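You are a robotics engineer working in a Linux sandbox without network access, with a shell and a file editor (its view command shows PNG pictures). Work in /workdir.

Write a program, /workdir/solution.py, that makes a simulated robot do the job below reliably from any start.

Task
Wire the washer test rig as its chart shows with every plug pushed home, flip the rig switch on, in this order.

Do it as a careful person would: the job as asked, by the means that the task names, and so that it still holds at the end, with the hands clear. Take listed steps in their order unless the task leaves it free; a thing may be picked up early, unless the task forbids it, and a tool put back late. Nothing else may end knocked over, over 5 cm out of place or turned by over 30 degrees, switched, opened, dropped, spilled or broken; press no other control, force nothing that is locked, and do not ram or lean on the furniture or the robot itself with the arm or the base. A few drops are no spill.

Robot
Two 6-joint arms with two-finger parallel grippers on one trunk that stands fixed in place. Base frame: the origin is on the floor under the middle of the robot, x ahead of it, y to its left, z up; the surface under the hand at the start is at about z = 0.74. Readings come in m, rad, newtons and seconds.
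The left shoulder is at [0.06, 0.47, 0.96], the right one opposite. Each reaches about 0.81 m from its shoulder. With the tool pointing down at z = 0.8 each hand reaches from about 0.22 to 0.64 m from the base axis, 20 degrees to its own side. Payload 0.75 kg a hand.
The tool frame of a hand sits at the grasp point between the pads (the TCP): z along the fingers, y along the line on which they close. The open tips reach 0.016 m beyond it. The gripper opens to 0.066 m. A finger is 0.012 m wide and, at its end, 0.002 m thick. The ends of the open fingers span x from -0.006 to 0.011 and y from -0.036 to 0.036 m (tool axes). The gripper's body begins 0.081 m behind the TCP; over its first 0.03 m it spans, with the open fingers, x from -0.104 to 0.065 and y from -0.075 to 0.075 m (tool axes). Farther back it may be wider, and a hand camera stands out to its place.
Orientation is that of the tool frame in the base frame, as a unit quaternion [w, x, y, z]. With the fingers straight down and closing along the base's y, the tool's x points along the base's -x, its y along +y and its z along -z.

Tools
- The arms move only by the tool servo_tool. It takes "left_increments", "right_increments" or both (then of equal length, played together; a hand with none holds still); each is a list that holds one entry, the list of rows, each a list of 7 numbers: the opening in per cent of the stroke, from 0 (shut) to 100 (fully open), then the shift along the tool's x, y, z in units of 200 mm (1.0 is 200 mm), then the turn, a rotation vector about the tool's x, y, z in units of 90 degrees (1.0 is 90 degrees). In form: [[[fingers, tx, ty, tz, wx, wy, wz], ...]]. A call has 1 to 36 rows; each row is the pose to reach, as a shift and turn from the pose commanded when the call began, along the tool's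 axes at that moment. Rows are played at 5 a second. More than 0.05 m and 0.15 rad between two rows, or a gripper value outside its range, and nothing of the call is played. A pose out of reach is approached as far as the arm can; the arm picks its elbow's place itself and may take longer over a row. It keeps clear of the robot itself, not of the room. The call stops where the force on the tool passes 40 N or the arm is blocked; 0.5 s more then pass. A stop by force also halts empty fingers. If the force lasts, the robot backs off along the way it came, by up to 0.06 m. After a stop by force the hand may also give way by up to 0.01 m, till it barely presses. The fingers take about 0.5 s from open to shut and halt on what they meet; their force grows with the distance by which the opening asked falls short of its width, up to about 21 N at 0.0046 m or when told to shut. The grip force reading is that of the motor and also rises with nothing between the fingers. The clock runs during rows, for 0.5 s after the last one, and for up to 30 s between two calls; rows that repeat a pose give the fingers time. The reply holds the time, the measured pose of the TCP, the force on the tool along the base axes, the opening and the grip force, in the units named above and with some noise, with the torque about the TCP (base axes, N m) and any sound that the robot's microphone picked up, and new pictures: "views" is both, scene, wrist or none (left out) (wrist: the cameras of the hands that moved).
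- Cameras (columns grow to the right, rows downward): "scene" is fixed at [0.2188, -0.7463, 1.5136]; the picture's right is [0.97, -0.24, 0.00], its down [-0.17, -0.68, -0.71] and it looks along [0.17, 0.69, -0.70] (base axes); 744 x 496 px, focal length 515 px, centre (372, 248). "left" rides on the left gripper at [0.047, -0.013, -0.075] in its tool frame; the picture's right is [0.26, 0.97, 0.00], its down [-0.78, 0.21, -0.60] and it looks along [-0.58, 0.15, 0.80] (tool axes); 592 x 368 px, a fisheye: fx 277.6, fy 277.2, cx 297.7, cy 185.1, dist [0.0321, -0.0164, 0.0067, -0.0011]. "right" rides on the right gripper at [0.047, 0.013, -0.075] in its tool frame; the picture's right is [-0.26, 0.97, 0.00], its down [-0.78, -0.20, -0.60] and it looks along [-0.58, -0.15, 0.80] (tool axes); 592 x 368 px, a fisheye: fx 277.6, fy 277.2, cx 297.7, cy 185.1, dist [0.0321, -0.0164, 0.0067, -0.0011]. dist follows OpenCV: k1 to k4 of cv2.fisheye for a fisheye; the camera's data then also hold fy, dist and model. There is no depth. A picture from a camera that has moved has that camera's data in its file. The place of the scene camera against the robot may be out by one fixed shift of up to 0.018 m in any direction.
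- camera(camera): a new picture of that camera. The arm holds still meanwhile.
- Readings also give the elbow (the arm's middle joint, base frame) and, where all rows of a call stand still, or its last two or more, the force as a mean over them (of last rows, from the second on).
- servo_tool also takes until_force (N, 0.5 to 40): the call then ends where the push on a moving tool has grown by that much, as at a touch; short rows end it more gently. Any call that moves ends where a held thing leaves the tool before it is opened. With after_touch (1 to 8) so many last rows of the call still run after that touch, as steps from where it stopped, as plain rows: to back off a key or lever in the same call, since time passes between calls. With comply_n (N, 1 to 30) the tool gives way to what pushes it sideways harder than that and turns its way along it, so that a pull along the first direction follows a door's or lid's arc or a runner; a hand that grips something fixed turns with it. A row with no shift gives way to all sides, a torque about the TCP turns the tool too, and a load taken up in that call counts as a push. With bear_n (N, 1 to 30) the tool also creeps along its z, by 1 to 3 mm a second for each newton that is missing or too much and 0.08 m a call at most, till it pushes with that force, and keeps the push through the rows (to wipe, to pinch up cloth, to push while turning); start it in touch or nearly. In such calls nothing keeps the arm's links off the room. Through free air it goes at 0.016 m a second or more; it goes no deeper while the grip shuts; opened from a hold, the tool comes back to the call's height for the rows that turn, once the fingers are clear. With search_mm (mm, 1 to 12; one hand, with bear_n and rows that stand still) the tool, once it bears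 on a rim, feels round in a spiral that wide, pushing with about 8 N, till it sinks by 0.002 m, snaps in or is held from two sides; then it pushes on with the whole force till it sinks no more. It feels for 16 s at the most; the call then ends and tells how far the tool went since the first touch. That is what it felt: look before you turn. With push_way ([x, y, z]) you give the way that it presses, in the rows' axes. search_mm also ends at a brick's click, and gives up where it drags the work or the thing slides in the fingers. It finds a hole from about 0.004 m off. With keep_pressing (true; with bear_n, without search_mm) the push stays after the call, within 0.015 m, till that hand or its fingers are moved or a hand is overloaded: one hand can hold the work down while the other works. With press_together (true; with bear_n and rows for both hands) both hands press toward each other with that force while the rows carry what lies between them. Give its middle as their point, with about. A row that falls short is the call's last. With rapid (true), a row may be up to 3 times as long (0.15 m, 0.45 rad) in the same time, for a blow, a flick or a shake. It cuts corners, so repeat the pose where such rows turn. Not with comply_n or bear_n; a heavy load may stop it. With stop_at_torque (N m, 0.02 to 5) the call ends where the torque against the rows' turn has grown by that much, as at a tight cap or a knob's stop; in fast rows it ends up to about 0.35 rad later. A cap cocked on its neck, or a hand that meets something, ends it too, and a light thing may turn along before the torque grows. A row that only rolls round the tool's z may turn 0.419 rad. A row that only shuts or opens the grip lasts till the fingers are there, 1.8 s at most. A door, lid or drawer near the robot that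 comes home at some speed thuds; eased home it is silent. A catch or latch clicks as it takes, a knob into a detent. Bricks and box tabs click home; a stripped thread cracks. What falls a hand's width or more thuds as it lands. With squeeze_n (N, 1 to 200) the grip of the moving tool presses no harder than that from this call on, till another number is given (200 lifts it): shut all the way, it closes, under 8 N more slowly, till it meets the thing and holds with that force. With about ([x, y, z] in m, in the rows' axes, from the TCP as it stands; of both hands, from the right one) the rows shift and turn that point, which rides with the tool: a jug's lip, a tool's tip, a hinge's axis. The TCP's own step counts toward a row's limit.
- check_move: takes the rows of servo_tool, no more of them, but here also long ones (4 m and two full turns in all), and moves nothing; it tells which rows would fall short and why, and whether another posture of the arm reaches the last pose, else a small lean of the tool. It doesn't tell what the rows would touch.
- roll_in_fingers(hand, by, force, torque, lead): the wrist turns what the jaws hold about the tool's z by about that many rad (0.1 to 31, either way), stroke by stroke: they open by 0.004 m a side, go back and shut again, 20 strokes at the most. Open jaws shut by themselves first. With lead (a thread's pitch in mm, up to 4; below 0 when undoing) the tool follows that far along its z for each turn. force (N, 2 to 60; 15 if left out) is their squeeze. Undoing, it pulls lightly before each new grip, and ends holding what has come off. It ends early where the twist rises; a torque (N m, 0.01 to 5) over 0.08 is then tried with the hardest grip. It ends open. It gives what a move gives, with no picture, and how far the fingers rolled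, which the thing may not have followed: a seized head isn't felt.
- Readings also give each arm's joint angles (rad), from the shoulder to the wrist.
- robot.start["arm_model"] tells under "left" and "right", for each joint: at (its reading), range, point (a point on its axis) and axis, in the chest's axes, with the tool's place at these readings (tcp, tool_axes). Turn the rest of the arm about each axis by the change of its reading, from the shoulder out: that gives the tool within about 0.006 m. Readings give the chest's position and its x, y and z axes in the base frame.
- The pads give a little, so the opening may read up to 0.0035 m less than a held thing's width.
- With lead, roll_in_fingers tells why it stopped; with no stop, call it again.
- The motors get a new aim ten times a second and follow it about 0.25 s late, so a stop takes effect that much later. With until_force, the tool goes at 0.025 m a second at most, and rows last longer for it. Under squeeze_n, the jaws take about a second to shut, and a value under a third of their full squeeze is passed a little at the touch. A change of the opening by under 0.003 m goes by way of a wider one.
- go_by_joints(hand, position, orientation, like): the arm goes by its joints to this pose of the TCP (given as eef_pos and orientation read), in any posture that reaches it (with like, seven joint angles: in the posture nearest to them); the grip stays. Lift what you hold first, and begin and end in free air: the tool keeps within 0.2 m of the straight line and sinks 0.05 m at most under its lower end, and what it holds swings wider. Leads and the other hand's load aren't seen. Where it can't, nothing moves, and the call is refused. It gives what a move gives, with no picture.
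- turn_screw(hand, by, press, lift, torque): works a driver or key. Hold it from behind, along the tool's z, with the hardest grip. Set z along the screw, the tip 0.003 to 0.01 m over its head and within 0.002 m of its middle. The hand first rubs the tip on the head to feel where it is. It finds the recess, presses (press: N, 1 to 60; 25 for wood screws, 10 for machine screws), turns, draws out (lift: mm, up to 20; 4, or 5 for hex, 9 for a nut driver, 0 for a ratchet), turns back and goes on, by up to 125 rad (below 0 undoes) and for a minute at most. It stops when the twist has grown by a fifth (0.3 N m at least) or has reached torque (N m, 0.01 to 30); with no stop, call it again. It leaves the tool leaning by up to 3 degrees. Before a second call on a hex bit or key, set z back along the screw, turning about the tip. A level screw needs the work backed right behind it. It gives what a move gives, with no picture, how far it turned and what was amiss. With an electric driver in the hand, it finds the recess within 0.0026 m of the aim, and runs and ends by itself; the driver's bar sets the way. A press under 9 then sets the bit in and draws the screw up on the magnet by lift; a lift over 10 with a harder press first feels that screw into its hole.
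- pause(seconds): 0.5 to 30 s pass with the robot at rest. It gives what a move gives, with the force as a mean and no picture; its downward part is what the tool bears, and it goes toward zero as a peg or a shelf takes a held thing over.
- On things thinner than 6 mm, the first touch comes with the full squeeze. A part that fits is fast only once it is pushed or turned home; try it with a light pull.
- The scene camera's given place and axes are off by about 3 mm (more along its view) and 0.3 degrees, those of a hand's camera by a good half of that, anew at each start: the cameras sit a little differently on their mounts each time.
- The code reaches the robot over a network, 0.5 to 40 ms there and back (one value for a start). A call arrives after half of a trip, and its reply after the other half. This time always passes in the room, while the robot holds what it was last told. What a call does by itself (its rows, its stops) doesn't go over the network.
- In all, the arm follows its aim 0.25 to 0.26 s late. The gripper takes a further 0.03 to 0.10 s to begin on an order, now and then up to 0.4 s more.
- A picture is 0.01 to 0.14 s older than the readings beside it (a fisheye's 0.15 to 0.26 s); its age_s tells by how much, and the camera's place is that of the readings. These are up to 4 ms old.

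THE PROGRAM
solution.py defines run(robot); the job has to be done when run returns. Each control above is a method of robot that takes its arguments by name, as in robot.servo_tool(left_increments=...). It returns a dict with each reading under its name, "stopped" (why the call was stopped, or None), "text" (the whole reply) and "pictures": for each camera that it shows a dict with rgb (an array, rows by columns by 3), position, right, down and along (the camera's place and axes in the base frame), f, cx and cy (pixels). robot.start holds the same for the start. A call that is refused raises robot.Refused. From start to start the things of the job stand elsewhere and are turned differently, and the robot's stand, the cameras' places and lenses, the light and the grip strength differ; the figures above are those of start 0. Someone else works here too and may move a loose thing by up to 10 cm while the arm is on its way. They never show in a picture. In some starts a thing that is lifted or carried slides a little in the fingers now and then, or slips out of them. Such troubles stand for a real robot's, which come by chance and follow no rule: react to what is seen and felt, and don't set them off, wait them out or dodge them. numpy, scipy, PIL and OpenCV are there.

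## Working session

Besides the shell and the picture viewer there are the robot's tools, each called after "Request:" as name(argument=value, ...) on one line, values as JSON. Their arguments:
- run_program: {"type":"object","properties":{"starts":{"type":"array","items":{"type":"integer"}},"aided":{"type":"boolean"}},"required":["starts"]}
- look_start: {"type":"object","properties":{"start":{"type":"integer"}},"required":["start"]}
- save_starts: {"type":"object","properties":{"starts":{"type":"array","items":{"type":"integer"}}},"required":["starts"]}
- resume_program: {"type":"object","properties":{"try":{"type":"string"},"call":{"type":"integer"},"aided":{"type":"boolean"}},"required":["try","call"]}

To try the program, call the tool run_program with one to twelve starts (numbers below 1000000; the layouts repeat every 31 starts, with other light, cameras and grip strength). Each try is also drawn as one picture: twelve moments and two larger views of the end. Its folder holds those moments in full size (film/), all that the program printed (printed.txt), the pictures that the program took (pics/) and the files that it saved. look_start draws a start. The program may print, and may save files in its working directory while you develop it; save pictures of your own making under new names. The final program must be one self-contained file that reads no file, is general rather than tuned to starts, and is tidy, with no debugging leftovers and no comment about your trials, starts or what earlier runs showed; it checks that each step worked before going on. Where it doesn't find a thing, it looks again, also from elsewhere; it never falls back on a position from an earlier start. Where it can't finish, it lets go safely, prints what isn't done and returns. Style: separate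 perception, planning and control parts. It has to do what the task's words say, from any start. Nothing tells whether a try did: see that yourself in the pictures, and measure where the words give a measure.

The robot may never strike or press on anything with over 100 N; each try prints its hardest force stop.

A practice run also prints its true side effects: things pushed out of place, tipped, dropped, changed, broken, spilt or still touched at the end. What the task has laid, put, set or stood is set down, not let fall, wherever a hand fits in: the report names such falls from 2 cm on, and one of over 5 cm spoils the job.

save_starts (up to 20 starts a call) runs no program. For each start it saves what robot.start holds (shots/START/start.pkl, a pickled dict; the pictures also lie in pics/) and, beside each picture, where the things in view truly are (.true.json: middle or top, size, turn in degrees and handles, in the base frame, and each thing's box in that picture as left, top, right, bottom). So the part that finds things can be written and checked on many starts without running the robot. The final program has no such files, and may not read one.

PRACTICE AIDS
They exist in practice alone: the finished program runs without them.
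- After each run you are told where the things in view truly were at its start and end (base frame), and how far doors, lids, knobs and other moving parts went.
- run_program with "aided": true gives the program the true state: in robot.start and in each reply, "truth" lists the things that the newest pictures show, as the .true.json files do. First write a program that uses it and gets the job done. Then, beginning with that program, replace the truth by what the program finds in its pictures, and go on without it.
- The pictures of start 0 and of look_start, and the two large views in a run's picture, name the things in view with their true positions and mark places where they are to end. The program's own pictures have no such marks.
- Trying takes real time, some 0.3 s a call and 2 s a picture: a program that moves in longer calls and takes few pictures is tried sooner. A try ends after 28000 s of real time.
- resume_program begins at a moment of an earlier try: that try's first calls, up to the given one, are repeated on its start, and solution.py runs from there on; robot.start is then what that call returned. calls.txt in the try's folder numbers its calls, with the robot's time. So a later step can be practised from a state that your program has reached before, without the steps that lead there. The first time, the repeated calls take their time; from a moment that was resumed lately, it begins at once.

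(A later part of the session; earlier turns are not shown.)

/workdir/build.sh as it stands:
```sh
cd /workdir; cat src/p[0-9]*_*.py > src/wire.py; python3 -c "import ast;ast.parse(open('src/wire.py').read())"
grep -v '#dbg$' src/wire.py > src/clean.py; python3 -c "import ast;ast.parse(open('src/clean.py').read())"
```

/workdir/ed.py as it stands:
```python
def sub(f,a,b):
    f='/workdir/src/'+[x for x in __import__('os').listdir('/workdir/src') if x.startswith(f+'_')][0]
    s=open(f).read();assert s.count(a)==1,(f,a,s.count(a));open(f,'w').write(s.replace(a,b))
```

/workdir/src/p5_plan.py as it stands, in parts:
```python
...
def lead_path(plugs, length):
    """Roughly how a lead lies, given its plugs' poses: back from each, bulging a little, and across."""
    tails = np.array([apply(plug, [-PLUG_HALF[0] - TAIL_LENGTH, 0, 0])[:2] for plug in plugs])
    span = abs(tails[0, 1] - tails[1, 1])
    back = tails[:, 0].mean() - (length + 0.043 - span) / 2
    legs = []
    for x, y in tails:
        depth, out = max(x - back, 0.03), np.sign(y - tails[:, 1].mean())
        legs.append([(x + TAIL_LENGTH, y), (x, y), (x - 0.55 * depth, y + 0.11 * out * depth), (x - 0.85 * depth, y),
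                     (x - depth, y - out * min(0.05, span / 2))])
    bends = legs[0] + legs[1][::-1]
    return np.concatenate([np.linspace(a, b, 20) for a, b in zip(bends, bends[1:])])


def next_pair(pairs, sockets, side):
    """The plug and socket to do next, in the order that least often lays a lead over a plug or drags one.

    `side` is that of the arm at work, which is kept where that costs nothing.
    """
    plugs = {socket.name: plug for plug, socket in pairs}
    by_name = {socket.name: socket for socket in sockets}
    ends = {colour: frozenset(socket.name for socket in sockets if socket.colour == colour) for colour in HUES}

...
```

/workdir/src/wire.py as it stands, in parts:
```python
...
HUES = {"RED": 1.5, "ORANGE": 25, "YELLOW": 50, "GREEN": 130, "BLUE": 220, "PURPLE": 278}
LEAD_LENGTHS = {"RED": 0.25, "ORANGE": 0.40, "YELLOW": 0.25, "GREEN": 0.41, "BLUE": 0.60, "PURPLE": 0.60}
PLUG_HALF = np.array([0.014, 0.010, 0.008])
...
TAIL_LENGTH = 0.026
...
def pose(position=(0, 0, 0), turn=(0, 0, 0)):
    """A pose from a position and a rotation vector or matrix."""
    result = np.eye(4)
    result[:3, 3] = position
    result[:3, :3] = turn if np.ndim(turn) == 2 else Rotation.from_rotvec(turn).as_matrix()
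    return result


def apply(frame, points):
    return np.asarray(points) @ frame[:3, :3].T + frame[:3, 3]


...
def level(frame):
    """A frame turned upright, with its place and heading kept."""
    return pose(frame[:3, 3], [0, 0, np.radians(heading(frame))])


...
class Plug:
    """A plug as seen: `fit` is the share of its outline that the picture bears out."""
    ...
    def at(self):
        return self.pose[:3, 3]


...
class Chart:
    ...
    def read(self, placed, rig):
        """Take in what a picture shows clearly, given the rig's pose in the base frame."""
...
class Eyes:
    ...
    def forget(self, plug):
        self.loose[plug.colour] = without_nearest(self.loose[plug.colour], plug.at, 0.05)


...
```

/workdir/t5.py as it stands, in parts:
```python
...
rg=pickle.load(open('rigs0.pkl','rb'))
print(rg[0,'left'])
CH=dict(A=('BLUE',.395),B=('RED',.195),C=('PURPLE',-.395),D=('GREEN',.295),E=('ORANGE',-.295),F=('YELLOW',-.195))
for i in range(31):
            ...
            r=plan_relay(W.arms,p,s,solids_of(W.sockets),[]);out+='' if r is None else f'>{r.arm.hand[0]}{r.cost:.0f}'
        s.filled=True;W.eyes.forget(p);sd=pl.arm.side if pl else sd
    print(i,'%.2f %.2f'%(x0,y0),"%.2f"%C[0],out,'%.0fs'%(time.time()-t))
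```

View /workdir/v/m.png

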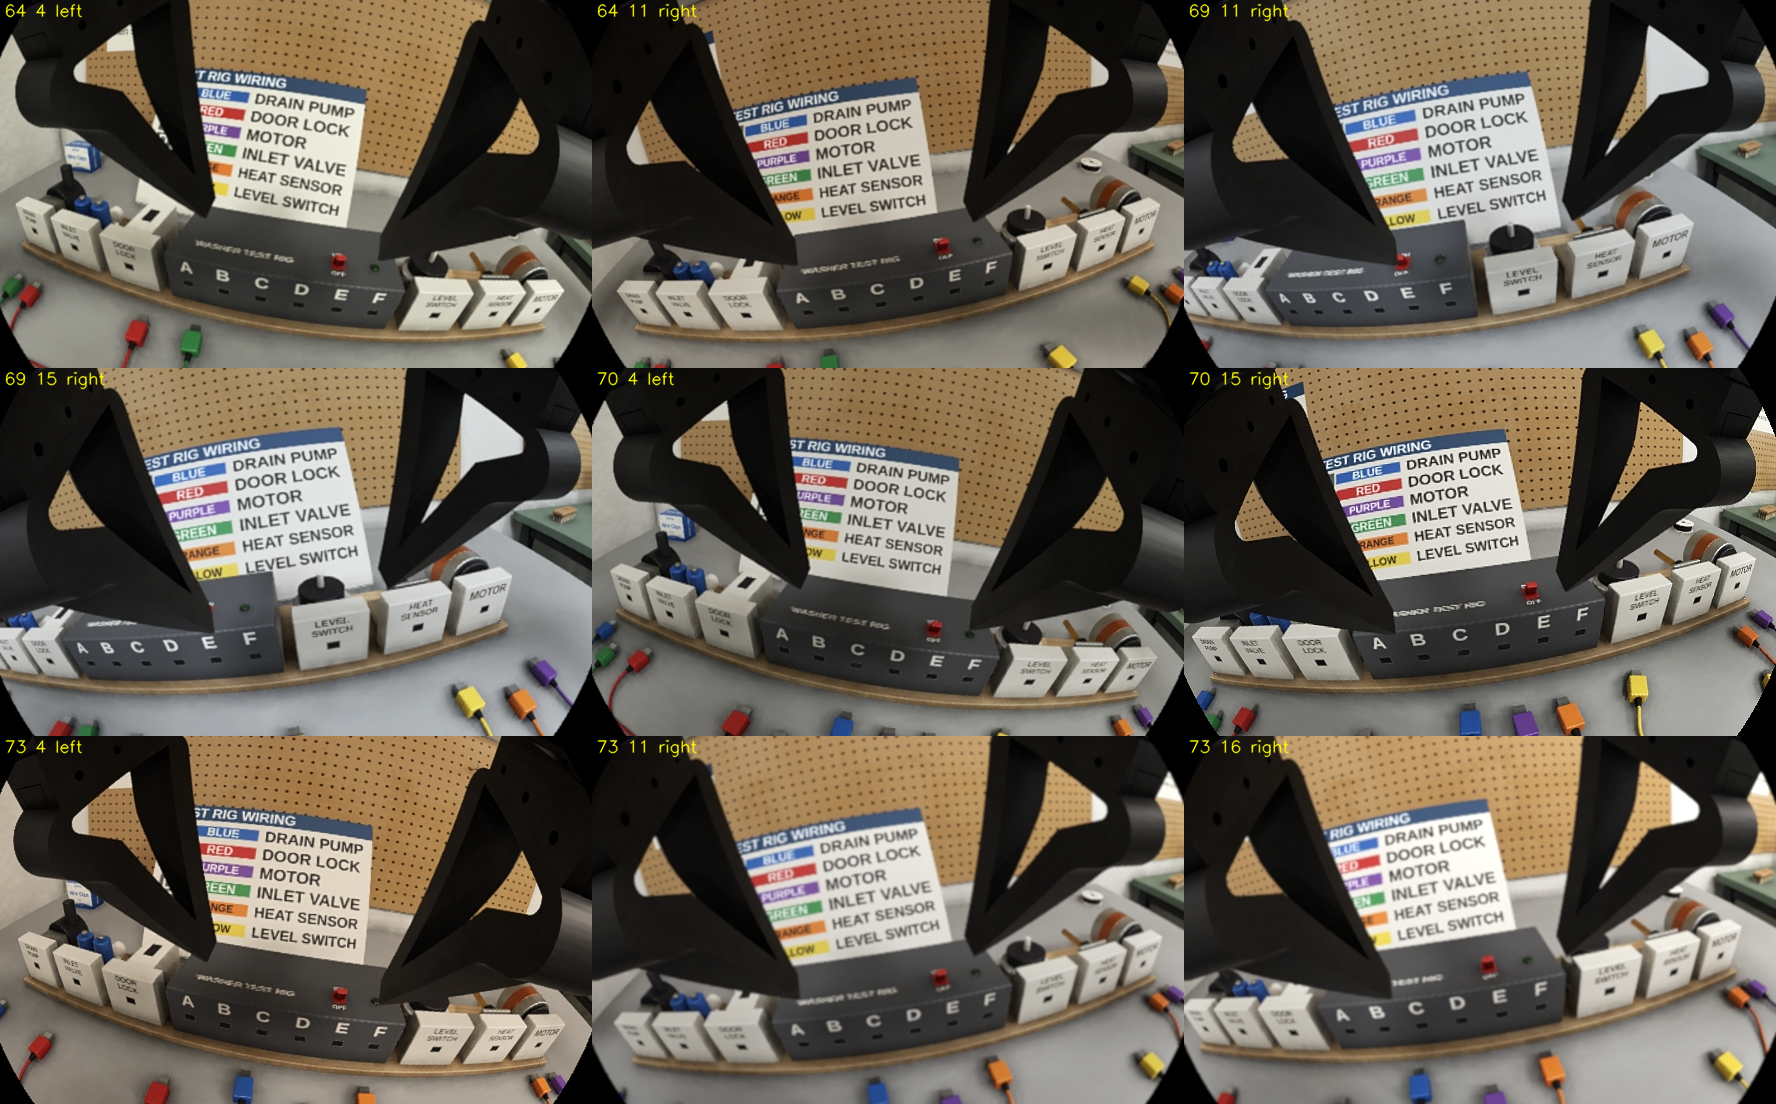

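```bash
cd /workdir; cp -r src src_v2; python3 - <<'E'
from ed import sub
s=open('src/p5_plan.py').read()
a=s.index('def next_pair(')
s=s[:a]+'''def drawn_after(plug, socket):
    """A loose plug's pose once the other end of its lead has been brought to a socket."""
    reach = 0.85 * LEAD_LENGTHS[plug.colour]
    shift = np.clip(plug.at[1], socket.y - reach, socket.y + reach) - plug.at[1]
    return pose([-0.45 * abs(shift), shift, 0]) @ level(plug.pose) @ pose(turn=[0, 0, -9 * shift])


def snagging(path, own_path, socket):
    """How likely a plug, at the start of its own lead's path, is to snag on a lead that was laid over it.

    That lead may cover the plug; or it lies on the plug's cable, and the way to the socket leads over it.
    """
    loop = np.float32([(0, path[0, 1]), *path, (0, path[-1, 1])])
    inside = np.clip([cv2.pointPolygonTest(loop, tuple(point), True) / 0.015
                      for point in (own_path[0], (-0.04, socket.y), *own_path[20:80:10])], -1, 1)
    parted = (1 - inside[0] * inside[1:]) / 2
    return 2 * parted[0] * parted[1:].max() + covering(path, own_path[0])


def covering(path, place):
    return np.clip((0.034 - norm(path - place, axis=1).min()) / 0.022, 0, 1) ** 2


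def next_pair(pairs, sockets, side):
    """The plug and socket to do next, in the order that least often snags, swings or drags a lead.

    `side` is that of the arm at work, which is kept where that costs nothing.
    """
    plugs = {socket.name: plug for plug, socket in pairs}
    by_name = {socket.name: socket for socket in sockets}
    ends = {colour: frozenset(socket.name for socket in sockets if socket.colour == colour) for colour in HUES}
    mate = {name: min(ends[socket.colour] - {name}) for name, socket in by_name.items()}

    @lru_cache(None)
    def path_from(name, loose):
        """The path of a lead from one of its ends, with these of its ends still loose."""
        def pose_of(end):
            if end not in loose:
                return by_name[end].home
            return plugs[end].pose if mate[end] in loose else drawn_after(plugs[end], by_name[mate[end]])

        return lead_path([pose_of(name), pose_of(mate[name])], LEAD_LENGTHS[by_name[name].colour])

    @lru_cache(None)
    def hindrance(name, colour, loose):
        """What a lead adds to the cost of filling the socket `name`, with these ends of both leads loose."""
        socket, theirs = by_name[name], loose & ends[colour]
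        own_path = path_from(name, loose & ends[socket.colour])
        if colour == socket.colour:
            if len(theirs) == 1:
                return 0
            other = plugs[mate[name]].at[1]
            squeeze = (abs(other - plugs[name].at[1]) - abs(other - socket.y)) / LEAD_LENGTHS[colour]
            return 7 * max(squeeze, 0) ** 2 + 2 * abs(drawn_after(plugs[mate[name]], socket)[1, 3] - other)
        path = path_from(min(ends[colour]), theirs)
        return 0.3 * covering(path, own_path[0]) if len(theirs) == 2 else snagging(path, own_path, socket) * (1.5 - len(theirs) / 2)

    def cost(name, loose, last_side):
        own_side = 1 if by_name[name].y + plugs[name].at[1] > 0.08 else -1
        own = sum(hindrance(name, colour, loose & (ends[colour] | {name, mate[name]})) for colour in HUES)
        return own + 0.03 * (own_side != last_side) + least_cost(loose - {name}, own_side)

    @lru_cache(None)
    def least_cost(loose, last_side):
        return min((cost(name, loose, last_side) for name in loose), default=0)

    log("order cost", float(least_cost(frozenset(plugs), side)))  #dbg
    return min(pairs, key=lambda pair: cost(pair[1].name, frozenset(plugs), side) + 0.4 * pair[1].setbacks)

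'''
open('src/p5_plan.py','w').write(s)
sub('p5','''    tails = np.array([apply(plug, [-PLUG_HALF[0] - TAIL_LENGTH, 0, 0])[:2] for plug in plugs])''','''    tails = np.array([apply(plug, [-PLUG_HALF[0] - TAIL_LENGTH, 0, 0])[:2] for plug in plugs])''')
sub('p5','''    for x, y in tails:
''','''    for plug, (x, y) in zip(plugs, tails):
''')
sub('p5','legs.append([(x + TAIL_LENGTH, y), (x, y),','legs.append([plug[:2, 3], (x, y),')
E
sh build.sh
python3 - <<'E'
s=open('/workdir/t5.py').read()
s=s.replace("print(rg[0,'left'])\n","")
s=s.replace("        s.filled=True;W.eyes.forget(p);","        s.filled=True;W.eyes.forget(p)\n        for q in W.eyes.loose[s.colour]: q.pose=drawn_after(q,s)\n        ")
s=s.replace("    out=\"\"","""    if i in PU or len(W.eyes.loose['PURPLE'])<2:
        o=sorted(W.eyes.loose['ORANGE'],key=lambda p:-p.at[1]);W.eyes.loose['PURPLE']=[Plug('PURPLE',pose([-.10,o[0].at[1]+.055,.008])),Plug('PURPLE',pose([-.10,o[1].at[1]-.055,.008]))]
    out=\"\"""").replace("for i in range(31):","PU=()\nfor i in range(31):")
open('/workdir/t5.py','w').write(s)
E
time python3 t5.py
```

```text
0 0.54 -0.01 0.65  C:l35/-12(2) E:r25 F:r25 y:r20/-12 o:r15b p:r15b(2) D:r45b/12(5) b:l15b A:l25 B:l25 r:l25 g:l25 2s
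1 0.54 -0.00 0.57  C:l35/-12(2) D:l45b(5) B:l25 r:l25 E:r25 F:r25 y:r15b o:r15b/-12(2) p:r15b(2) g:l25 A:l25 b:l15b 2s
2 0.53 0.04 0.46  F:r25 C:l25 D:l35 A:l25 B:l25 r:l25 g:l20 b:l15b(3) E:r30 y:r20 o:r15b p:r15b(2) 2s
3 0.49 -0.06 0.43  C:r25 E:r25 F:r25 y:r25/-12 o:r15b(3) D:r25 p:r15b/12(4) A:l25 B:l25 g:l25 r:l25 b:l15b/12(3) 2s
4 0.54 0.04 1.60  C:l25 E:r35 F:r25 y:r20 o:r25/-12 D:l35 b:l15b A:l25 B:l15b r:l25 g:l25/12 p:r15b(2) 2s
5 0.49 0.05 1.29  A:l25 C:l25 D:l25 B:l25 g:l20 r:l25 b:l15b/-24(5) y:r25 E:r25 F:r25 o:r15b(2) p:r15b/-12(3) 2s
6 0.54 0.05 0.76  D:l30 B:l25 r:l20 b:l20/24(5) A:l25 g:l20/12 C:l25 E:r35 F:r25 y:r25 o:r25/-12 p:r15b(2) 2s
7 0.48 -0.05 1.71  C:r25 E:r25 F:r25 y:r15b/-12(2) o:r15b/-12(4) D:r25 b:l15b/12(2) A:l25 B:l25 r:l25 g:l25 p:r15b/12(4) 2s
8 0.49 -0.05 1.33  D:r25 B:l25 r:l25 b:l15b(2) A:l25 F:r25 y:r25 E:r25 o:r15b(2) C:r25 p:r15b/-12(4) g:l25 2s
9 0.54 -0.09 0.26  b:l20 A:l45b/-12(4) C:r25 E:r25 F:r20 y:r15b o:r15b(3) D:r25 p:r15b(2) B:r40b/12(3) r:l25 g:l25 2s
10 0.53 -0.10 1.09  F:r25 y:r25/-12(2) E:r20 D:r25 b:l25/12 A:l35/-12(2) p:r15b(2) o:r15b C:r25 B:l45b(6) r:l25 g:l25 2s
11 0.49 -0.04 2.01  D:r25 B:l25 r:l25 g:l25 b:l20/12(2) A:l30/-12 C:r25 E:r25 F:r25 y:r25/-12(2) o:r15b(2) p:r15b/12(4) 2s
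12 0.55 0.10 1.88  E:l30 F:r40b(2) y:r25 o:r20 C:l25 D:l25 B:l25/12 r:l15b(2) g:l20 b:l15b/-12(4) p:r20/-12 A:l25 2s
13 0.54 0.04 0.86  F:r25 E:r30 y:r25 o:r15b(2) C:l25 D:l35 B:l25 r:l25 g:l20 b:l20/24(6) p:r15b A:l25 2s
14 0.48 -0.06 1.43  E:r25 F:r25 y:r25/-12 o:r20/-12(3) C:r25 p:r15b/-24(5) D:r25/12 b:l15b/12(3) A:l25 B:l30/-12 r:l25 g:l25 2s
15 0.54 -0.05 1.43  F:r15b C:r35 E:r25 y:r15b o:r15b(2) D:r25 b:l25/12(2) A:l25 B:l35/12(2) r:l25 g:l25 p:r15b(2) 2s
16 0.54 0.04 1.01  A:l25 C:l25 E:r35 o:r15b F:r25 y:r25 D:l35 B:l25 r:l25 g:l25 b:l15b(2) p:r15b(2) 1s
17 0.53 -0.01 2.70  C:l35/-12(2) E:r25 D:r35/12(2) b:l15b/12(3) B:l25 r:l25 g:l25 A:l25 F:r25 y:r15b(2) o:r15b p:r15b(2) 2s
18 0.50 -0.14 0.61  F:r25 y:r20/-12 p:r15b(4) o:r15b(2) E:r25 C:r25 D:r25 B:r35/12(2) A:r25 g:l25 b:l25/12(2) r:l25 2s
19 0.54 -0.06 1.00  E:r25 F:r25 y:r25 o:r15b(3) C:r30 p:r15b(2) B:l40b/-12(3) r:l25 D:r25/12 g:l25 b:l25 A:l25/-12 2s
20 0.54 0.05 1.65  B:l25 D:l35/12 r:l20 b:l15b/12(3) A:l25 C:l25 g:l20/12 E:r35 F:r25 y:r15b o:r25/-12 p:r15b 2s
21 0.54 -0.01 1.49  C:l35/-12(2) D:r45b/24(5) E:r25 F:r25 y:r30 o:r15b/-12(2) A:l25 g:l25 B:l25 r:l25 b:l20/12(3) p:r15b(2) 2s
22 0.55 -0.03 0.16  D:r25 B:l35 r:l20 b:l25/12(2) A:l25 g:l25 C:r40b(2) E:r25 F:r25 y:r25 o:r15b p:r15b(2) 2s
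23 0.55 0.10 1.76  F:r40b(2) C:l25 E:l35 o:r20 y:r25 D:l25 b:l15b A:l25 B:l15b r:l15b g:l20/12 p:r20/-12 2s
24 0.50 -0.04 0.30  b:l15b(2) A:l25 C:r25 E:r25 F:r25/-12 y:r15b/-12(3) o:r20/-12(3) D:r25 p:r15b/12(4) B:l20 r:l25 g:l25 2s
25 0.48 -0.05 0.76  b:l15b/12(2) B:l25 A:l25 r:l25 C:r25 E:r25 F:r20 y:r15b(2) o:r20/-24(5) p:r15b/12(4) D:r25 g:l25 2s
26 0.54 0.10 0.84  b:l15b(2) A:l25 C:l25 E:l30 F:r35(2) y:r25 o:r20 D:l25 B:l15b(2) r:l25/12 g:l15b/12(3) p:r20/-12 2s
27 0.49 -0.05 0.81  C:r25 E:r25 F:r25 y:r25/-12 o:r20/-24(5) p:r15b/12(4) b:l20/12(3) D:r25 A:l25 B:l25 r:l25 g:l25 2s
28 0.49 0.01 0.37  B:l25 r:l25/12 b:l15b/12(4) A:l25 F:r25 C:l25 D:r25 E:r25 y:r30/-12 o:r25/-24(3) p:r15b/-12(4) g:l20/12 2s
29 0.49 -0.05 0.66  F:r25 y:r25/-12 D:r30 b:l15b/12(3) A:l25 B:l25 r:l25 g:l25 C:r25 E:r20 o:r15b p:r15b/-12(4) 2s
30 0.49 -0.05 1.22  A:l25 C:r25 E:r25 F:r25 y:r25/-12 o:r15b/-12(3) D:r25 p:r15b/12(4) B:l25 r:l20 g:l25 b:l15b(2) 2s
real	0m57.999s
user	0m57.481s
sys	0m0.158s
```

```bash
cd /workdir; ls; wc -l src/*.py; cat build.sh; cat ed.py
```

```text
D6.pkl
__pycache__
an10.py
an11.py
an12.py
an13.py
an14.py
an15.py
an16.py
an17.py
an18.py
an19.py
an20.py
an21.py
an22.py
an23.py
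an24.py
an25.py
an26.py
an27.py
an5.py
an6.py
an7.py
an8.py
an9.py
build.sh
ch1.py
ch2.py
dbg.py
devtools.py
ed.py
ends.py
exp_base.py
fing.py
fitfont.py
geo.py
glob0.py
kin0.py
loc0.py
log.txt
ml.py
ml6.py
mont.py
ortho0.py
ortho1.py
pics
poses6.pkl
proxy.py
replay.py
rig0.pkl
rigs0.pkl
runs
sfm.py
shots
solution.py
src
src_v1
src_v2
start0
summ.py
sw1.py
sw2.py
t1.py
t2.py
t3.py
t4.py
t5.py
t6.py
v
views6.pkl
vw.py
  1818 src/clean.py
    53 src/font.py
   161 src/p0_head.py
    56 src/p1_font.py
   383 src/p2_rig.py
   221 src/p3_plug.py
   181 src/p4_chart.py
   308 src/p5_plan.py
   146 src/p6_arm.py
   393 src/p7_job.py
  1849 src/wire.py
  5569 total
cd /workdir; cat src/p[0-9]*_*.py > src/wire.py; python3 -c "import ast;ast.parse(open('src/wire.py').read())"
grep -v '#dbg$' src/wire.py > src/clean.py; python3 -c "import ast;ast.parse(open('src/clean.py').read())"
def sub(f,a,b):
    f='/workdir/src/'+[x for x in __import__('os').listdir('/workdir/src') if x.startswith(f+'_')][0]
    s=open(f).read();assert s.count(a)==1,(f,a,s.count(a));open(f,'w').write(s.replace(a,b))
```

```bash
cd /workdir; cat src/p0_head.py src/p2_rig.py
```

```text
"""Wire the washer test rig as its chart shows, then flip its switch on.

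The hand cameras find the rig by its lettering, and the same sightings calibrate the arms.
Poses are 4x4 matrices.  Unless said otherwise they are in the rig's frame: the origin is on the
bench under the middle of the rig's front, x points into the rig, y to the left and z up.
A plug's frame sits in the middle of its body, with x toward its nose and y across its width.
"""
import copy
import itertools
from dataclasses import dataclass
from functools import cached_property, lru_cache

import cv2
import numpy as np
from numpy.linalg import inv, norm
from PIL import Image, ImageDraw
from scipy.spatial.transform import Rotation
import sys; sys.path.insert(0, '/workdir')  #dbg
from devtools import log, snap, Proxy  #dbg

# ======================================================================================
# Shapes of the things (m)
# ======================================================================================
BENCH_Z = 0.74
SOCKET_Z = 0.046
FRONT_Z = (0.016, 0.086)
CONTROLLER_HALF = 0.135
CONTROLLER_SOCKETS = {letter: 0.110 - 0.044 * i for i, letter in enumerate("ABCDEF")}
PLATE_SOCKETS = (0.395, 0.295, 0.195, -0.195, -0.295, -0.395)
PLATE_HALF = 0.040
BOARD_FRONT = -0.012
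PART_NAMES = ("DOOR LOCK", "DRAIN PUMP", "HEAT SENSOR", "INLET VALVE", "LEVEL SWITCH", "MOTOR")
HUES = {"RED": 1.5, "ORANGE": 25, "YELLOW": 50, "GREEN": 130, "BLUE": 220, "PURPLE": 278}
LEAD_LENGTHS = {"RED": 0.25, "ORANGE": 0.40, "YELLOW": 0.25, "GREEN": 0.41, "BLUE": 0.60, "PURPLE": 0.60}

PLUG_HALF = np.array([0.014, 0.010, 0.008])
PLUG_ROUNDING = 0.0023
NOSE_LENGTH = 0.012
BOOT_RADIUS = 0.004
TAIL_LENGTH = 0.026
NOSE_TIP = np.array([PLUG_HALF[0] + NOSE_LENGTH, 0, 0])

FULL_OPENING = 0.066
FINGERTIP = np.array([0.005, 0, 0.016])
FINGERTIP_HALF = 0.005
FINGER_CORNERS = np.array([[0.0101, side * FULL_OPENING / 2, 0.0147] for side in (-1, 1)])
CORNERS = np.array(list(itertools.product((-1, 1), repeat=3)))


class Trouble(Exception):
    """A step did not work."""


# ======================================================================================
# Geometry
# ======================================================================================
def pose(position=(0, 0, 0), turn=(0, 0, 0)):
    """A pose from a position and a rotation vector or matrix."""
    result = np.eye(4)
    result[:3, 3] = position
    result[:3, :3] = turn if np.ndim(turn) == 2 else Rotation.from_rotvec(turn).as_matrix()
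    return result


def apply(frame, points):
    return np.asarray(points) @ frame[:3, :3].T + frame[:3, 3]


def twist(frame):
    """Shift and rotation vector of a pose; the inverse of step()."""
    return np.r_[frame[:3, 3], Rotation.from_matrix(frame[:3, :3]).as_rotvec()]


def step(motion):
    return pose(motion[:3], motion[3:])


def unit(vectors):
    return vectors / (norm(vectors, axis=-1, keepdims=True) + 1e-12)


def axes_pose(position, axes):
    """A pose from its origin and its three, slightly rounded, axes."""
    return pose(position, Rotation.from_matrix(np.transpose(axes)).as_matrix())


def hand_pose(position, tilt, yaw=0.0):
    """The tool with its fingers down, leaning `tilt` degrees toward the heading `yaw`."""
    lean = Rotation.from_euler("ZY", [yaw, -tilt], degrees=True).as_matrix()
    return pose(position, lean @ np.diag([-1.0, 1.0, -1.0]))


def heading(frame):
    """Direction of a frame's x axis on the bench, in degrees."""
    return np.degrees(np.arctan2(frame[1, 0], frame[0, 0]))


def level(frame):
    """A frame turned upright, with its place and heading kept."""
    return pose(frame[:3, 3], [0, 0, np.radians(heading(frame))])


def turn_rates(points, axes, about):
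    """Twists (6 x n) of the frame `about`, in its own axes, for unit turns round the given lines."""
    own = about[:3, :3]
    return np.c_[np.cross(axes, about[:3, 3] - points) @ own, axes @ own].T


class Chain:
    """Forward and inverse kinematics of one arm, in the base frame."""

    def __init__(self, start, hand):
        model = start["arm_model"][hand]
        chest = axes_pose(start["chest position"], start["chest axes"])
        self.used = [i for i, axis in enumerate(model["axis"]) if norm(axis) > 0.5]
        self.axes = unit(np.array(model["axis"])[self.used]) @ chest[:3, :3].T
        self.points = apply(chest, np.array(model["point"])[self.used])
        self.rest = np.array(model["at"])[self.used]
        self.low, self.high = np.array(model["range"])[self.used].T
        self.rest_tool = chest @ axes_pose(model["tcp"], model["tool_axes"])

    def lines(self, joints):
        """The tool's pose, and a point and the direction of each joint's axis."""
        turns = Rotation.from_rotvec(self.axes * (joints - self.rest)[:, None]).as_matrix()
        moved, points, axes = np.eye(4), [], []
        for point, axis, turn in zip(self.points, self.axes, turns):
            points.append(apply(moved, point))
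            axes.append(moved[:3, :3] @ axis)
            moved = moved @ pose(point - turn @ point, turn)
        return moved @ self.rest_tool, np.array(points), np.array(axes)

    def tool(self, joints):
        return self.lines(joints)[0]

    def solve(self, goal, guess):
        """Joint angles near `guess` that put the tool at `goal`, or None."""
        joints = np.array(guess, float)
        for _ in range(40):
            tool, points, axes = self.lines(joints)
            error = twist(inv(tool) @ goal)
            if norm(error) < 1e-5:
                return joints
            change = np.linalg.lstsq(turn_rates(points, axes, tool), error, rcond=1e-3)[0]
            joints += change * min(1, 0.3 / np.abs(change).max())
        return None

    def room(self, joints):
        """How far each joint is from the ends of its range."""
        return np.minimum(joints - self.low, self.high - joints)

    def reach(self, goal):
        """Joint angles for `goal` with the elbow up and the wrist bent downward, or None."""
        away = goal[:3, 3] - 0.2 * goal[:3, 2] - self.points[0]
        joints = self.solve(goal, [-np.arctan2(away[1], away[0]), 0.7, 1.3, 0, 1, -np.arctan2(away[1], away[0])])
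        if joints is None:
            return None
        if joints[4] < 0:
            joints = joints * [1, 1, 1, 1, -1, 1] + [0, 0, 0, np.pi, 0, np.pi]
        return (joints + np.pi) % (2 * np.pi) - np.pi


# ======================================================================================
# Perception: pictures, and the rig's front in them
# ======================================================================================
class View:
    """One picture of a hand's fisheye camera; `pose` is set once the rig is known."""

    def __init__(self, picture):
        self.rgb = picture["rgb"]
        self.grey = cv2.cvtColor(self.rgb, cv2.COLOR_RGB2GRAY).astype(np.float32)
        self.focal = np.array([picture["f"], picture["fy"]])
        self.centre = np.array([picture["cx"], picture["cy"]])
        self.distortion = picture["dist"]
        self.read = axes_pose(picture["position"], [picture[k] for k in ("right", "down", "along")])
        self.pose = None
        self.white = None

    def _stretch(self, angle):
        return 1 + sum(k * angle ** (2 * i + 2) for i, k in enumerate(self.distortion))

    def pixels(self, points):
        """Pixels of points given in the camera's own frame."""
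        radius = np.hypot(points[..., 0], points[..., 1]) + 1e-12
        angle = np.arctan2(radius, points[..., 2])
        return points[..., :2] * (angle * self._stretch(angle) / radius)[..., None] * self.focal + self.centre

    def project(self, points):
        return self.pixels(apply(inv(self.pose), points))

    def rays(self, pixels):
        """Unit directions, in the rig's frame, that the pixels look along."""
        offset = (np.asarray(pixels) - self.centre) / self.focal
        angle = radius = norm(offset, axis=-1, keepdims=True)
        for _ in range(5):
            angle = radius / self._stretch(angle)
        return np.concatenate([unit(offset) * np.sin(angle), np.cos(angle)], -1) @ self.pose[:3, :3].T

    def pixel_rates(self, points):
        """Pixels of camera-frame points, and how they move (n x 2 x 6) as the camera does."""
        here = self.pixels(points)
        moved = [self.pixels(apply(step(-1e-6 * motion), points)) for motion in np.eye(6)]
        return here, (np.stack(moved, -1) - here[..., None]) / 1e-6

    def shows(self, pixels, margin=1):
        size = np.array(self.grey.shape[::-1])
        in_frame = ((pixels > margin) & (pixels < size - 1 - margin)).all(-1)
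        return in_frame & (norm(pixels - self.centre, axis=-1) < size[0] / 2 - margin)

    @cached_property
    def masks(self):
        """For each lead's colour: 1 where the picture has it, else 0."""
        balanced = cv2.GaussianBlur(self.rgb / self.white, (0, 0), 0.6).astype(np.float32)
        hue, saturation, value = cv2.split(cv2.cvtColor(balanced, cv2.COLOR_RGB2HSV))
        gaps = {colour: np.abs((hue - middle + 180) % 360 - 180) for colour, middle in HUES.items()}
        least = np.minimum(np.min(list(gaps.values()), 0), 25)
        vivid = (saturation > 0.38) & (saturation * value > 9)
        return {colour: (vivid & (gap <= least)).astype(np.float32) for colour, gap in gaps.items()}

    def other_colours(self, colour):
        return np.max([mask for other, mask in self.masks.items() if other != colour], 0)


def sample(image, pixels):
    """An image's values at a grid or a list of pixels."""
    grid = pixels.reshape(-1, pixels.shape[-2], 2).astype(np.float32)
    return cv2.remap(image, grid, None, cv2.INTER_CUBIC).reshape(pixels.shape[:-1] + image.shape[2:])


def find_mount(views, tool):
    """The tool's pose in its camera's frame, from pictures of the open fingers and the tool's read pose.

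    The fingers stay dark while the bench moves behind them, so the brightest of all shows their tips.
    """
    view, mount = views[-1], inv(views[-1].read) @ tool
    grey = np.max([view.grey for view in views], 0)
    window = np.stack(np.meshgrid(*[np.arange(-16, 16, 0.2)] * 2), -1)
    corners, found = apply(mount, FINGER_CORNERS), []
    for corner, side in zip(corners, np.sign(FINGER_CORNERS[:, 1])):
        expected, beyond = view.pixels(np.array([corner, corner + mount[:3, :3] @ [0.001, -0.0006 * side, 0.001]]))
        seen = sample(grey, expected + window)
        _, patches = cv2.connectedComponents(np.uint8(seen < np.mean(np.percentile(seen, [5, 60]))))
        dark = window[patches == 1 + np.bincount(patches.ravel(), minlength=2)[1:].argmax()]
        found.append(expected + dark[(dark @ (beyond - expected)).argmax()])
    shift = np.zeros(3)
    for _ in range(3):
        pixels, rates = view.pixel_rates(corners + shift)
        shift -= np.linalg.lstsq(rates[..., :3].reshape(4, 3), (found - pixels).ravel(), rcond=None)[0]
    plausible = norm(shift) < 0.008 and np.abs(found - pixels).max() < 1.2
    log("mount", shift @ mount[:3, :3] * 1000, np.abs(found - pixels).max())  #dbg
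    return pose(shift * plausible) @ mount


ART_SCALE = 10000
ART_BORDER = 100
DARK_PAINT, LIGHT_PAINT, INK = 0.25, 0.8, 0.1


@dataclass
class Mark:
    """A patch of the rig's front: its middle, its half size and a drawing with a border round it."""
    at: np.ndarray
    half: np.ndarray
    art: np.ndarray


def make_mark(y, z, art, margin):
    half = (np.array(art.shape[::-1]) / 2 - ART_BORDER) / ART_SCALE + margin
    return Mark(np.array([0, y, z]), half, art.astype(np.float32))


def socket_mark(y, paint):
    art = np.pad(np.full((94, 134), INK), 5, constant_values=0.42)
    return make_mark(y, SOCKET_Z, np.pad(art, ART_BORDER, constant_values=paint), 0.0025)


def word_marks(word, y, z, height, ink, paint, pieces):
    art = np.pad(paint + (ink - paint) * lettering(word, height * ART_SCALE), ART_BORDER, constant_values=paint)
    width = art.shape[1] - 2 * ART_BORDER
    cuts = np.linspace(0, width, pieces + 1).astype(int)
    return [make_mark(y + (width - a - b) / 2 / ART_SCALE, z, art[:, a:b + 2 * ART_BORDER], 0.0018)
            for a, b in zip(cuts, cuts[1:])]


def label_marks(name, y, pieces=2):
    """A part's name as it is printed on its plate, in one line or two."""
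    words = name.split()
    if len(words) == 1:
        return word_marks(name, y, SOCKET_Z + 0.0262, 0.0116, INK, LIGHT_PAINT, 2 * pieces - 1)
    return [mark for word, above in zip(words, (0.0323, 0.0200))
            for mark in word_marks(word, y, SOCKET_Z + above, 0.0077, INK, LIGHT_PAINT, pieces)]


def plain_marks():
    """What every such rig shows: the sockets and the controller's letters."""
    marks = [socket_mark(y, LIGHT_PAINT) for y in PLATE_SOCKETS]
    for letter, y in CONTROLLER_SOCKETS.items():
        marks.append(socket_mark(y, DARK_PAINT))
        marks += word_marks(letter, y, SOCKET_Z + 0.0262, 0.0156, LIGHT_PAINT, DARK_PAINT, 1)
    return marks


def peak(scores):
    """Place (to a fraction of a cell) and value of a score map's best, or None if it is on the rim."""
    _, best, _, (x, y) = cv2.minMaxLoc(scores)
    if not (0 < x < scores.shape[1] - 1 and 0 < y < scores.shape[0] - 1):
        return None
    near = scores[y - 1:y + 2, x - 1:x + 2]
    mixed = (near[0, 0] + near[2, 2] - near[0, 2] - near[2, 0]) / 4
    curve = np.array([[near[1] @ [1, -2, 1], mixed], [mixed, near[:, 1] @ [1, -2, 1]]])
    if np.linalg.det(curve) < 1e-7:
        return None
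    slope = np.array([near[1, 2] - near[1, 0], near[2, 1] - near[0, 1]]) / 2
    return np.array([x, y]) - np.clip(np.linalg.solve(curve, slope), -1, 1), best


def match_mark(view, mark, radius):
    """Seek a mark within `radius` pixels of where it is expected: (pixel, likeness) or None."""
    probes = view.project(mark.at - [[0, 0, 0], [0, 0.001, 0], [0, 0, 0.001]])
    scale = (probes[1:] - probes[0]).T * 1000
    if not view.shows(probes[0], 4) or np.linalg.svd(scale)[1][1] < 200:
        return None
    cell = 0.8 / norm(scale, axis=0)
    half = np.round(mark.half / cell).astype(int)
    if half.min() < 3:
        return None
    reach = np.minimum(np.ceil(radius * norm(inv(scale), axis=1) / cell), 60).astype(int) + 1
    across, down = np.meshgrid(*[np.arange(-n, n + 1) * size for n, size in zip(half + reach, cell)])
    seen = sample(view.grey, view.project(mark.at - np.stack([0 * across, across, down], -1)))

    zoom = cell * ART_SCALE
    art = cv2.GaussianBlur(mark.art, (0, 0), sigmaX=0.4 * zoom[0], sigmaY=0.4 * zoom[1])
    corner = (np.array(art.shape[::-1]) - 1) / 2 - (half + 4) * zoom
    art = cv2.warpAffine(art, np.c_[np.diag(zoom), corner], tuple(2 * half + 9),
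                         flags=cv2.INTER_LINEAR | cv2.WARP_INVERSE_MAP, borderMode=cv2.BORDER_REPLICATE)
    spread = np.stack(np.meshgrid(np.arange(-4, 5), np.arange(-4, 5)), -1) @ (scale * cell).T
    lens_blur = np.exp(-(spread ** 2).sum(-1) / 0.72)
    art = cv2.filter2D(art, -1, lens_blur / lens_blur.sum())[4:-4, 4:-4]

    found = peak(cv2.matchTemplate(seen, art, cv2.TM_CCOEFF_NORMED))
    return found and (view.project(mark.at - [0, *((found[0] - reach) * cell)]), found[1])


@dataclass
class Matches:
    """Marks found in a picture: their places on the rig, their pixels and the pixels' spread."""
    points: np.ndarray
    pixels: np.ndarray
    spread: np.ndarray

    def only(self, keep):
        return Matches(self.points[keep], self.pixels[keep], self.spread[keep])

    def misses(self, view):
        return norm(self.pixels - view.project(self.points), axis=1)


def fit_camera(view, expected, doubt, matches):
    """Move view.pose to agree with the matches and with the expected pose; returns the doubt left."""
    for turn in range(8):
        pixels, rates = view.pixel_rates(apply(inv(view.pose), matches.points))
        misses = matches.pixels - pixels
        weight = 1 / (matches.spread ** 2 + (turn > 1) * (misses ** 2).sum(1) / 4)
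        known = inv(doubt) + np.einsum("n,nai,naj->ij", weight, rates, rates)
        pull = np.einsum("n,nai,na->i", weight, rates, misses) - inv(doubt) @ twist(inv(expected) @ view.pose)
        view.pose = view.pose @ step(np.linalg.solve(known, pull))
    return inv(known)


def agreeing(view, doubt, matches):
    """The largest set of the matches that one move of the camera explains."""
    pixels, rates = view.pixel_rates(apply(inv(view.pose), matches.points))
    misses = matches.pixels - pixels
    sets = []
    for pair in itertools.combinations_with_replacement(np.argsort(matches.spread)[:10], 2):
        both = rates[list(pair)].reshape(4, 6)
        move = doubt @ both.T @ inv(both @ doubt @ both.T + np.eye(4)) @ misses[list(pair)].ravel()
        sets.append(norm(misses - rates @ move, axis=1) < 3)
    return matches.only(max(sets, key=lambda keep: (1 / matches.spread[keep]).sum()))


def locate_camera(view, expected, doubt, marks):
    """Set view.pose from the marks, given a guess and its covariance; returns the good matches."""
    view.pose, left = expected, doubt
    points = np.array([mark.at for mark in marks])
    for turn in range(3):
        rates = view.pixel_rates(apply(inv(view.pose), points))[1]
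        radii = np.clip(3 * np.sqrt(np.einsum("nai,ij,naj->n", rates, left, rates)), 2, 35)
        found = [match_mark(view, mark, radius) for mark, radius in zip(marks, radii)]
        good = [i for i, match in enumerate(found) if match and match[1] > 0.75]
        matches = Matches(points[good], np.array([found[i][0] for i in good]).reshape(-1, 2),
                          np.array([1.6 - 1.5 * found[i][1] for i in good]))
        if not good:
            view.pose = expected
            break
        if turn == 0:
            matches = agreeing(view, doubt, matches)
            matches.spread *= 3
        left = fit_camera(view, expected, doubt, matches)
    return matches.only(matches.misses(view) < 0.8)


def fine_detail(log_image):
    return np.tanh(4 * (cv2.GaussianBlur(log_image, (0, 0), 1) - cv2.GaussianBlur(log_image, (0, 0), 4)))


def coarse_drawing(boxes, marks, cell):
    """A face drawn coarsely from its boxes (y from, y to, z from, z to, paint) and its marks.

    Returns the drawing and its upper left corner (y, z).
    """
    right, left, bottom, top = (pick(box[i] for box in boxes) for i, pick in enumerate((min, max, min, max)))
    y, z = np.meshgrid(np.arange(left + cell, right - cell, -cell / 4), np.arange(top + cell, bottom - cell, -cell / 4))
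    drawing = np.full(y.shape, 0.35, np.float32)
    for y_from, y_to, z_from, z_to, paint in boxes:
        drawing[(y > y_from) & (y < y_to) & (z > z_from) & (z < z_to)] = paint
    for mark in marks:
        on = (np.abs(y - mark.at[1]) < mark.half[0]) & (np.abs(z - mark.at[2]) < mark.half[1])
        rows = mark.art.shape[0] / 2 - (z[on] - mark.at[2]) * ART_SCALE
        columns = mark.art.shape[1] / 2 - (y[on] - mark.at[1]) * ART_SCALE
        drawing[on] = mark.art[rows.astype(int), columns.astype(int)]
    coarse = cv2.resize(drawing, None, fx=0.25, fy=0.25, interpolation=cv2.INTER_AREA)
    return fine_detail(np.log(coarse)), np.array([left, top]) + cell


def search_face(view, boxes, marks, planes, cell, slack):
    """Sweep planes of the base frame for a face, which may lie `slack` (y, z) off their origins.

    Sets view.pose, in the face's frame, and returns the matches.
    """
    drawing, corner = coarse_drawing(boxes, marks, cell)
    log_grey = np.log(cv2.GaussianBlur(view.grey, (0, 0), 0.6) + 15)
    y, z = np.meshgrid(*[np.arange(edge + room, edge - cell * size - room, -cell)
                         for edge, room, size in zip(corner, slack, drawing.shape[::-1])])
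    wall = np.stack([0 * y, y, z], -1).astype(np.float32)
    guesses = []
    for plane in planes:
        pixels = view.pixels(apply((inv(view.read) @ plane).astype(np.float32), wall))
        seen = fine_detail(sample(log_grey, pixels)) * view.shows(pixels, 6)
        _, score, _, place = cv2.minMaxLoc(cv2.matchTemplate(seen, drawing, cv2.TM_CCORR))
        guesses.append((score, plane @ pose([0, *(slack - np.array(place) * cell)])))
    results = []
    for _, face in sorted(guesses, key=lambda guess: -guess[0])[:8]:
        matches = locate_camera(view, inv(face) @ view.read, np.diag([0.012] * 3 + [0.04] * 3) ** 2, marks)
        results.append((matches, view.pose))
    matches, view.pose = max(results, key=lambda result: len(result[0].points))
    return matches


def search_rig(view, marks):
    """Seek the rig's front anywhere before the robot."""
    boxes = [(-CONTROLLER_HALF, CONTROLLER_HALF, *FRONT_Z, DARK_PAINT)]
    boxes += [(y - PLATE_HALF, y + PLATE_HALF, *FRONT_Z, LIGHT_PAINT) for y in PLATE_SOCKETS]
    planes = [pose([x, 0, BENCH_Z], [0, 0, yaw])
              for x in np.arange(0.42, 0.66, 0.015) for yaw in np.radians(np.arange(-20, 21, 2))]
    return search_face(view, boxes, marks, planes, 0.002, (0.3, 0.02))


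def best_name(view, marks_of, radius, least):
    """The part's name whose marks clearly suit the picture best, or None."""
    scores = {}
    for name in PART_NAMES:
        found = [match_mark(view, mark, radius) for mark in marks_of(name)]
        scores[name] = min(match[1] if match else 0 for match in found)
    best, second = sorted(scores, key=scores.get, reverse=True)[:2]
    return best if scores[best] > max(least, scores[second] + 0.1) else None


def read_label(view, y):
    """The name on the plate at `y`, or None if this picture doesn't tell."""
    return best_name(view, lambda name: label_marks(name, y, pieces=1), 1.5, 0.85)


class Calibration:
    """Where the rig stands and how each arm's readings are off, fitted to all sightings of the rig.

    The unknowns: the rig's x, y, z and yaw, and for each arm six joint offsets and the twist of
    its camera on the mount.
    """
    ARM_SPREAD = [0.02, 0.01, 0.01, 0.08, 0.08, 0.08] + [0.002] * 3 + [0.004] * 3
    PICTURE_DOUBT = np.diag([0.0003] * 3 + [0.0012] * 3) ** 2
    MEMORY = 60

    def __init__(self, chains):
        self.chains = chains
        self.slots = {hand: 4 + 12 * i + np.arange(12) for i, hand in enumerate(chains)}
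        self.spread = np.array([0.3, 0.3, 0.003, 0.3] + self.ARM_SPREAD * len(chains))
        self.prior = np.r_[0.5, 0, BENCH_Z, np.zeros(len(self.spread) - 3)]
        self.values = self.prior.copy()
        self.doubt = np.diag(self.spread ** 2)
        self.sightings = []

    @property
    def rig(self):
        """The rig's pose in the base frame."""
        return pose(self.values[:3], [0, 0, self.values[3]])

    def offsets(self, hand):
        return self.values[self.slots[hand][:6]]

    def tool(self, hand, joints):
        """Where the tool truly is at these joint readings."""
        return inv(self.rig) @ self.chains[hand].tool(joints + self.offsets(hand))

    def camera(self, hand, joints, view):
        """Where the camera truly is, and how that changes (6 x n) with the unknowns."""
        chain, slot = self.chains[hand], self.slots[hand]
        tool, points, axes = chain.lines(joints + self.offsets(hand))
        camera = tool @ inv(chain.tool(joints)) @ view.read @ step(self.values[slot[6:]])
        rates = np.zeros((6, len(self.values)))
        rates[:3, :3] = -camera[:3, :3].T
        rates[:, 3:4] = -turn_rates(self.values[None, :3], np.eye(3)[2:], camera)
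        rates[:, slot] = np.c_[turn_rates(points, axes, camera), np.eye(6)]
        return inv(self.rig) @ camera, rates

    def expect(self, hand, joints, view):
        """The camera's likely pose and its covariance."""
        camera, rates = self.camera(hand, joints, view)
        return camera, rates @ self.doubt @ rates.T + 4 * self.PICTURE_DOUBT

    def add(self, hand, joints, view, matches):
        """Take in a picture whose pose was fitted to these matches."""
        pixels, rates = view.pixel_rates(apply(inv(view.pose), matches.points))
        rates = rates.reshape(-1, 6)
        weight = inv(np.diag(np.repeat(matches.spread, 2) ** 2) + rates @ self.PICTURE_DOUBT @ rates.T)
        pull = rates.T @ weight @ (matches.pixels - pixels).ravel()
        self.sightings.append((hand, joints, view, view.pose, rates.T @ weight @ rates, pull))
        self.sightings = self.sightings[-self.MEMORY:]
        self._refit()

    def _refit(self):
        for _ in range(10):
            known = np.diag(self.spread ** -2)
            total = (self.prior - self.values) / self.spread ** 2
            for hand, joints, view, fitted, strength, pull in self.sightings:
                camera, rates = self.camera(hand, joints, view)
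                known += rates.T @ strength @ rates
                total += rates.T @ (pull - strength @ twist(inv(fitted) @ camera))
            self.doubt = inv(known)
            change = self.doubt @ total
            self.values += change
            if np.abs(change).max() < 0.002:
                break
```

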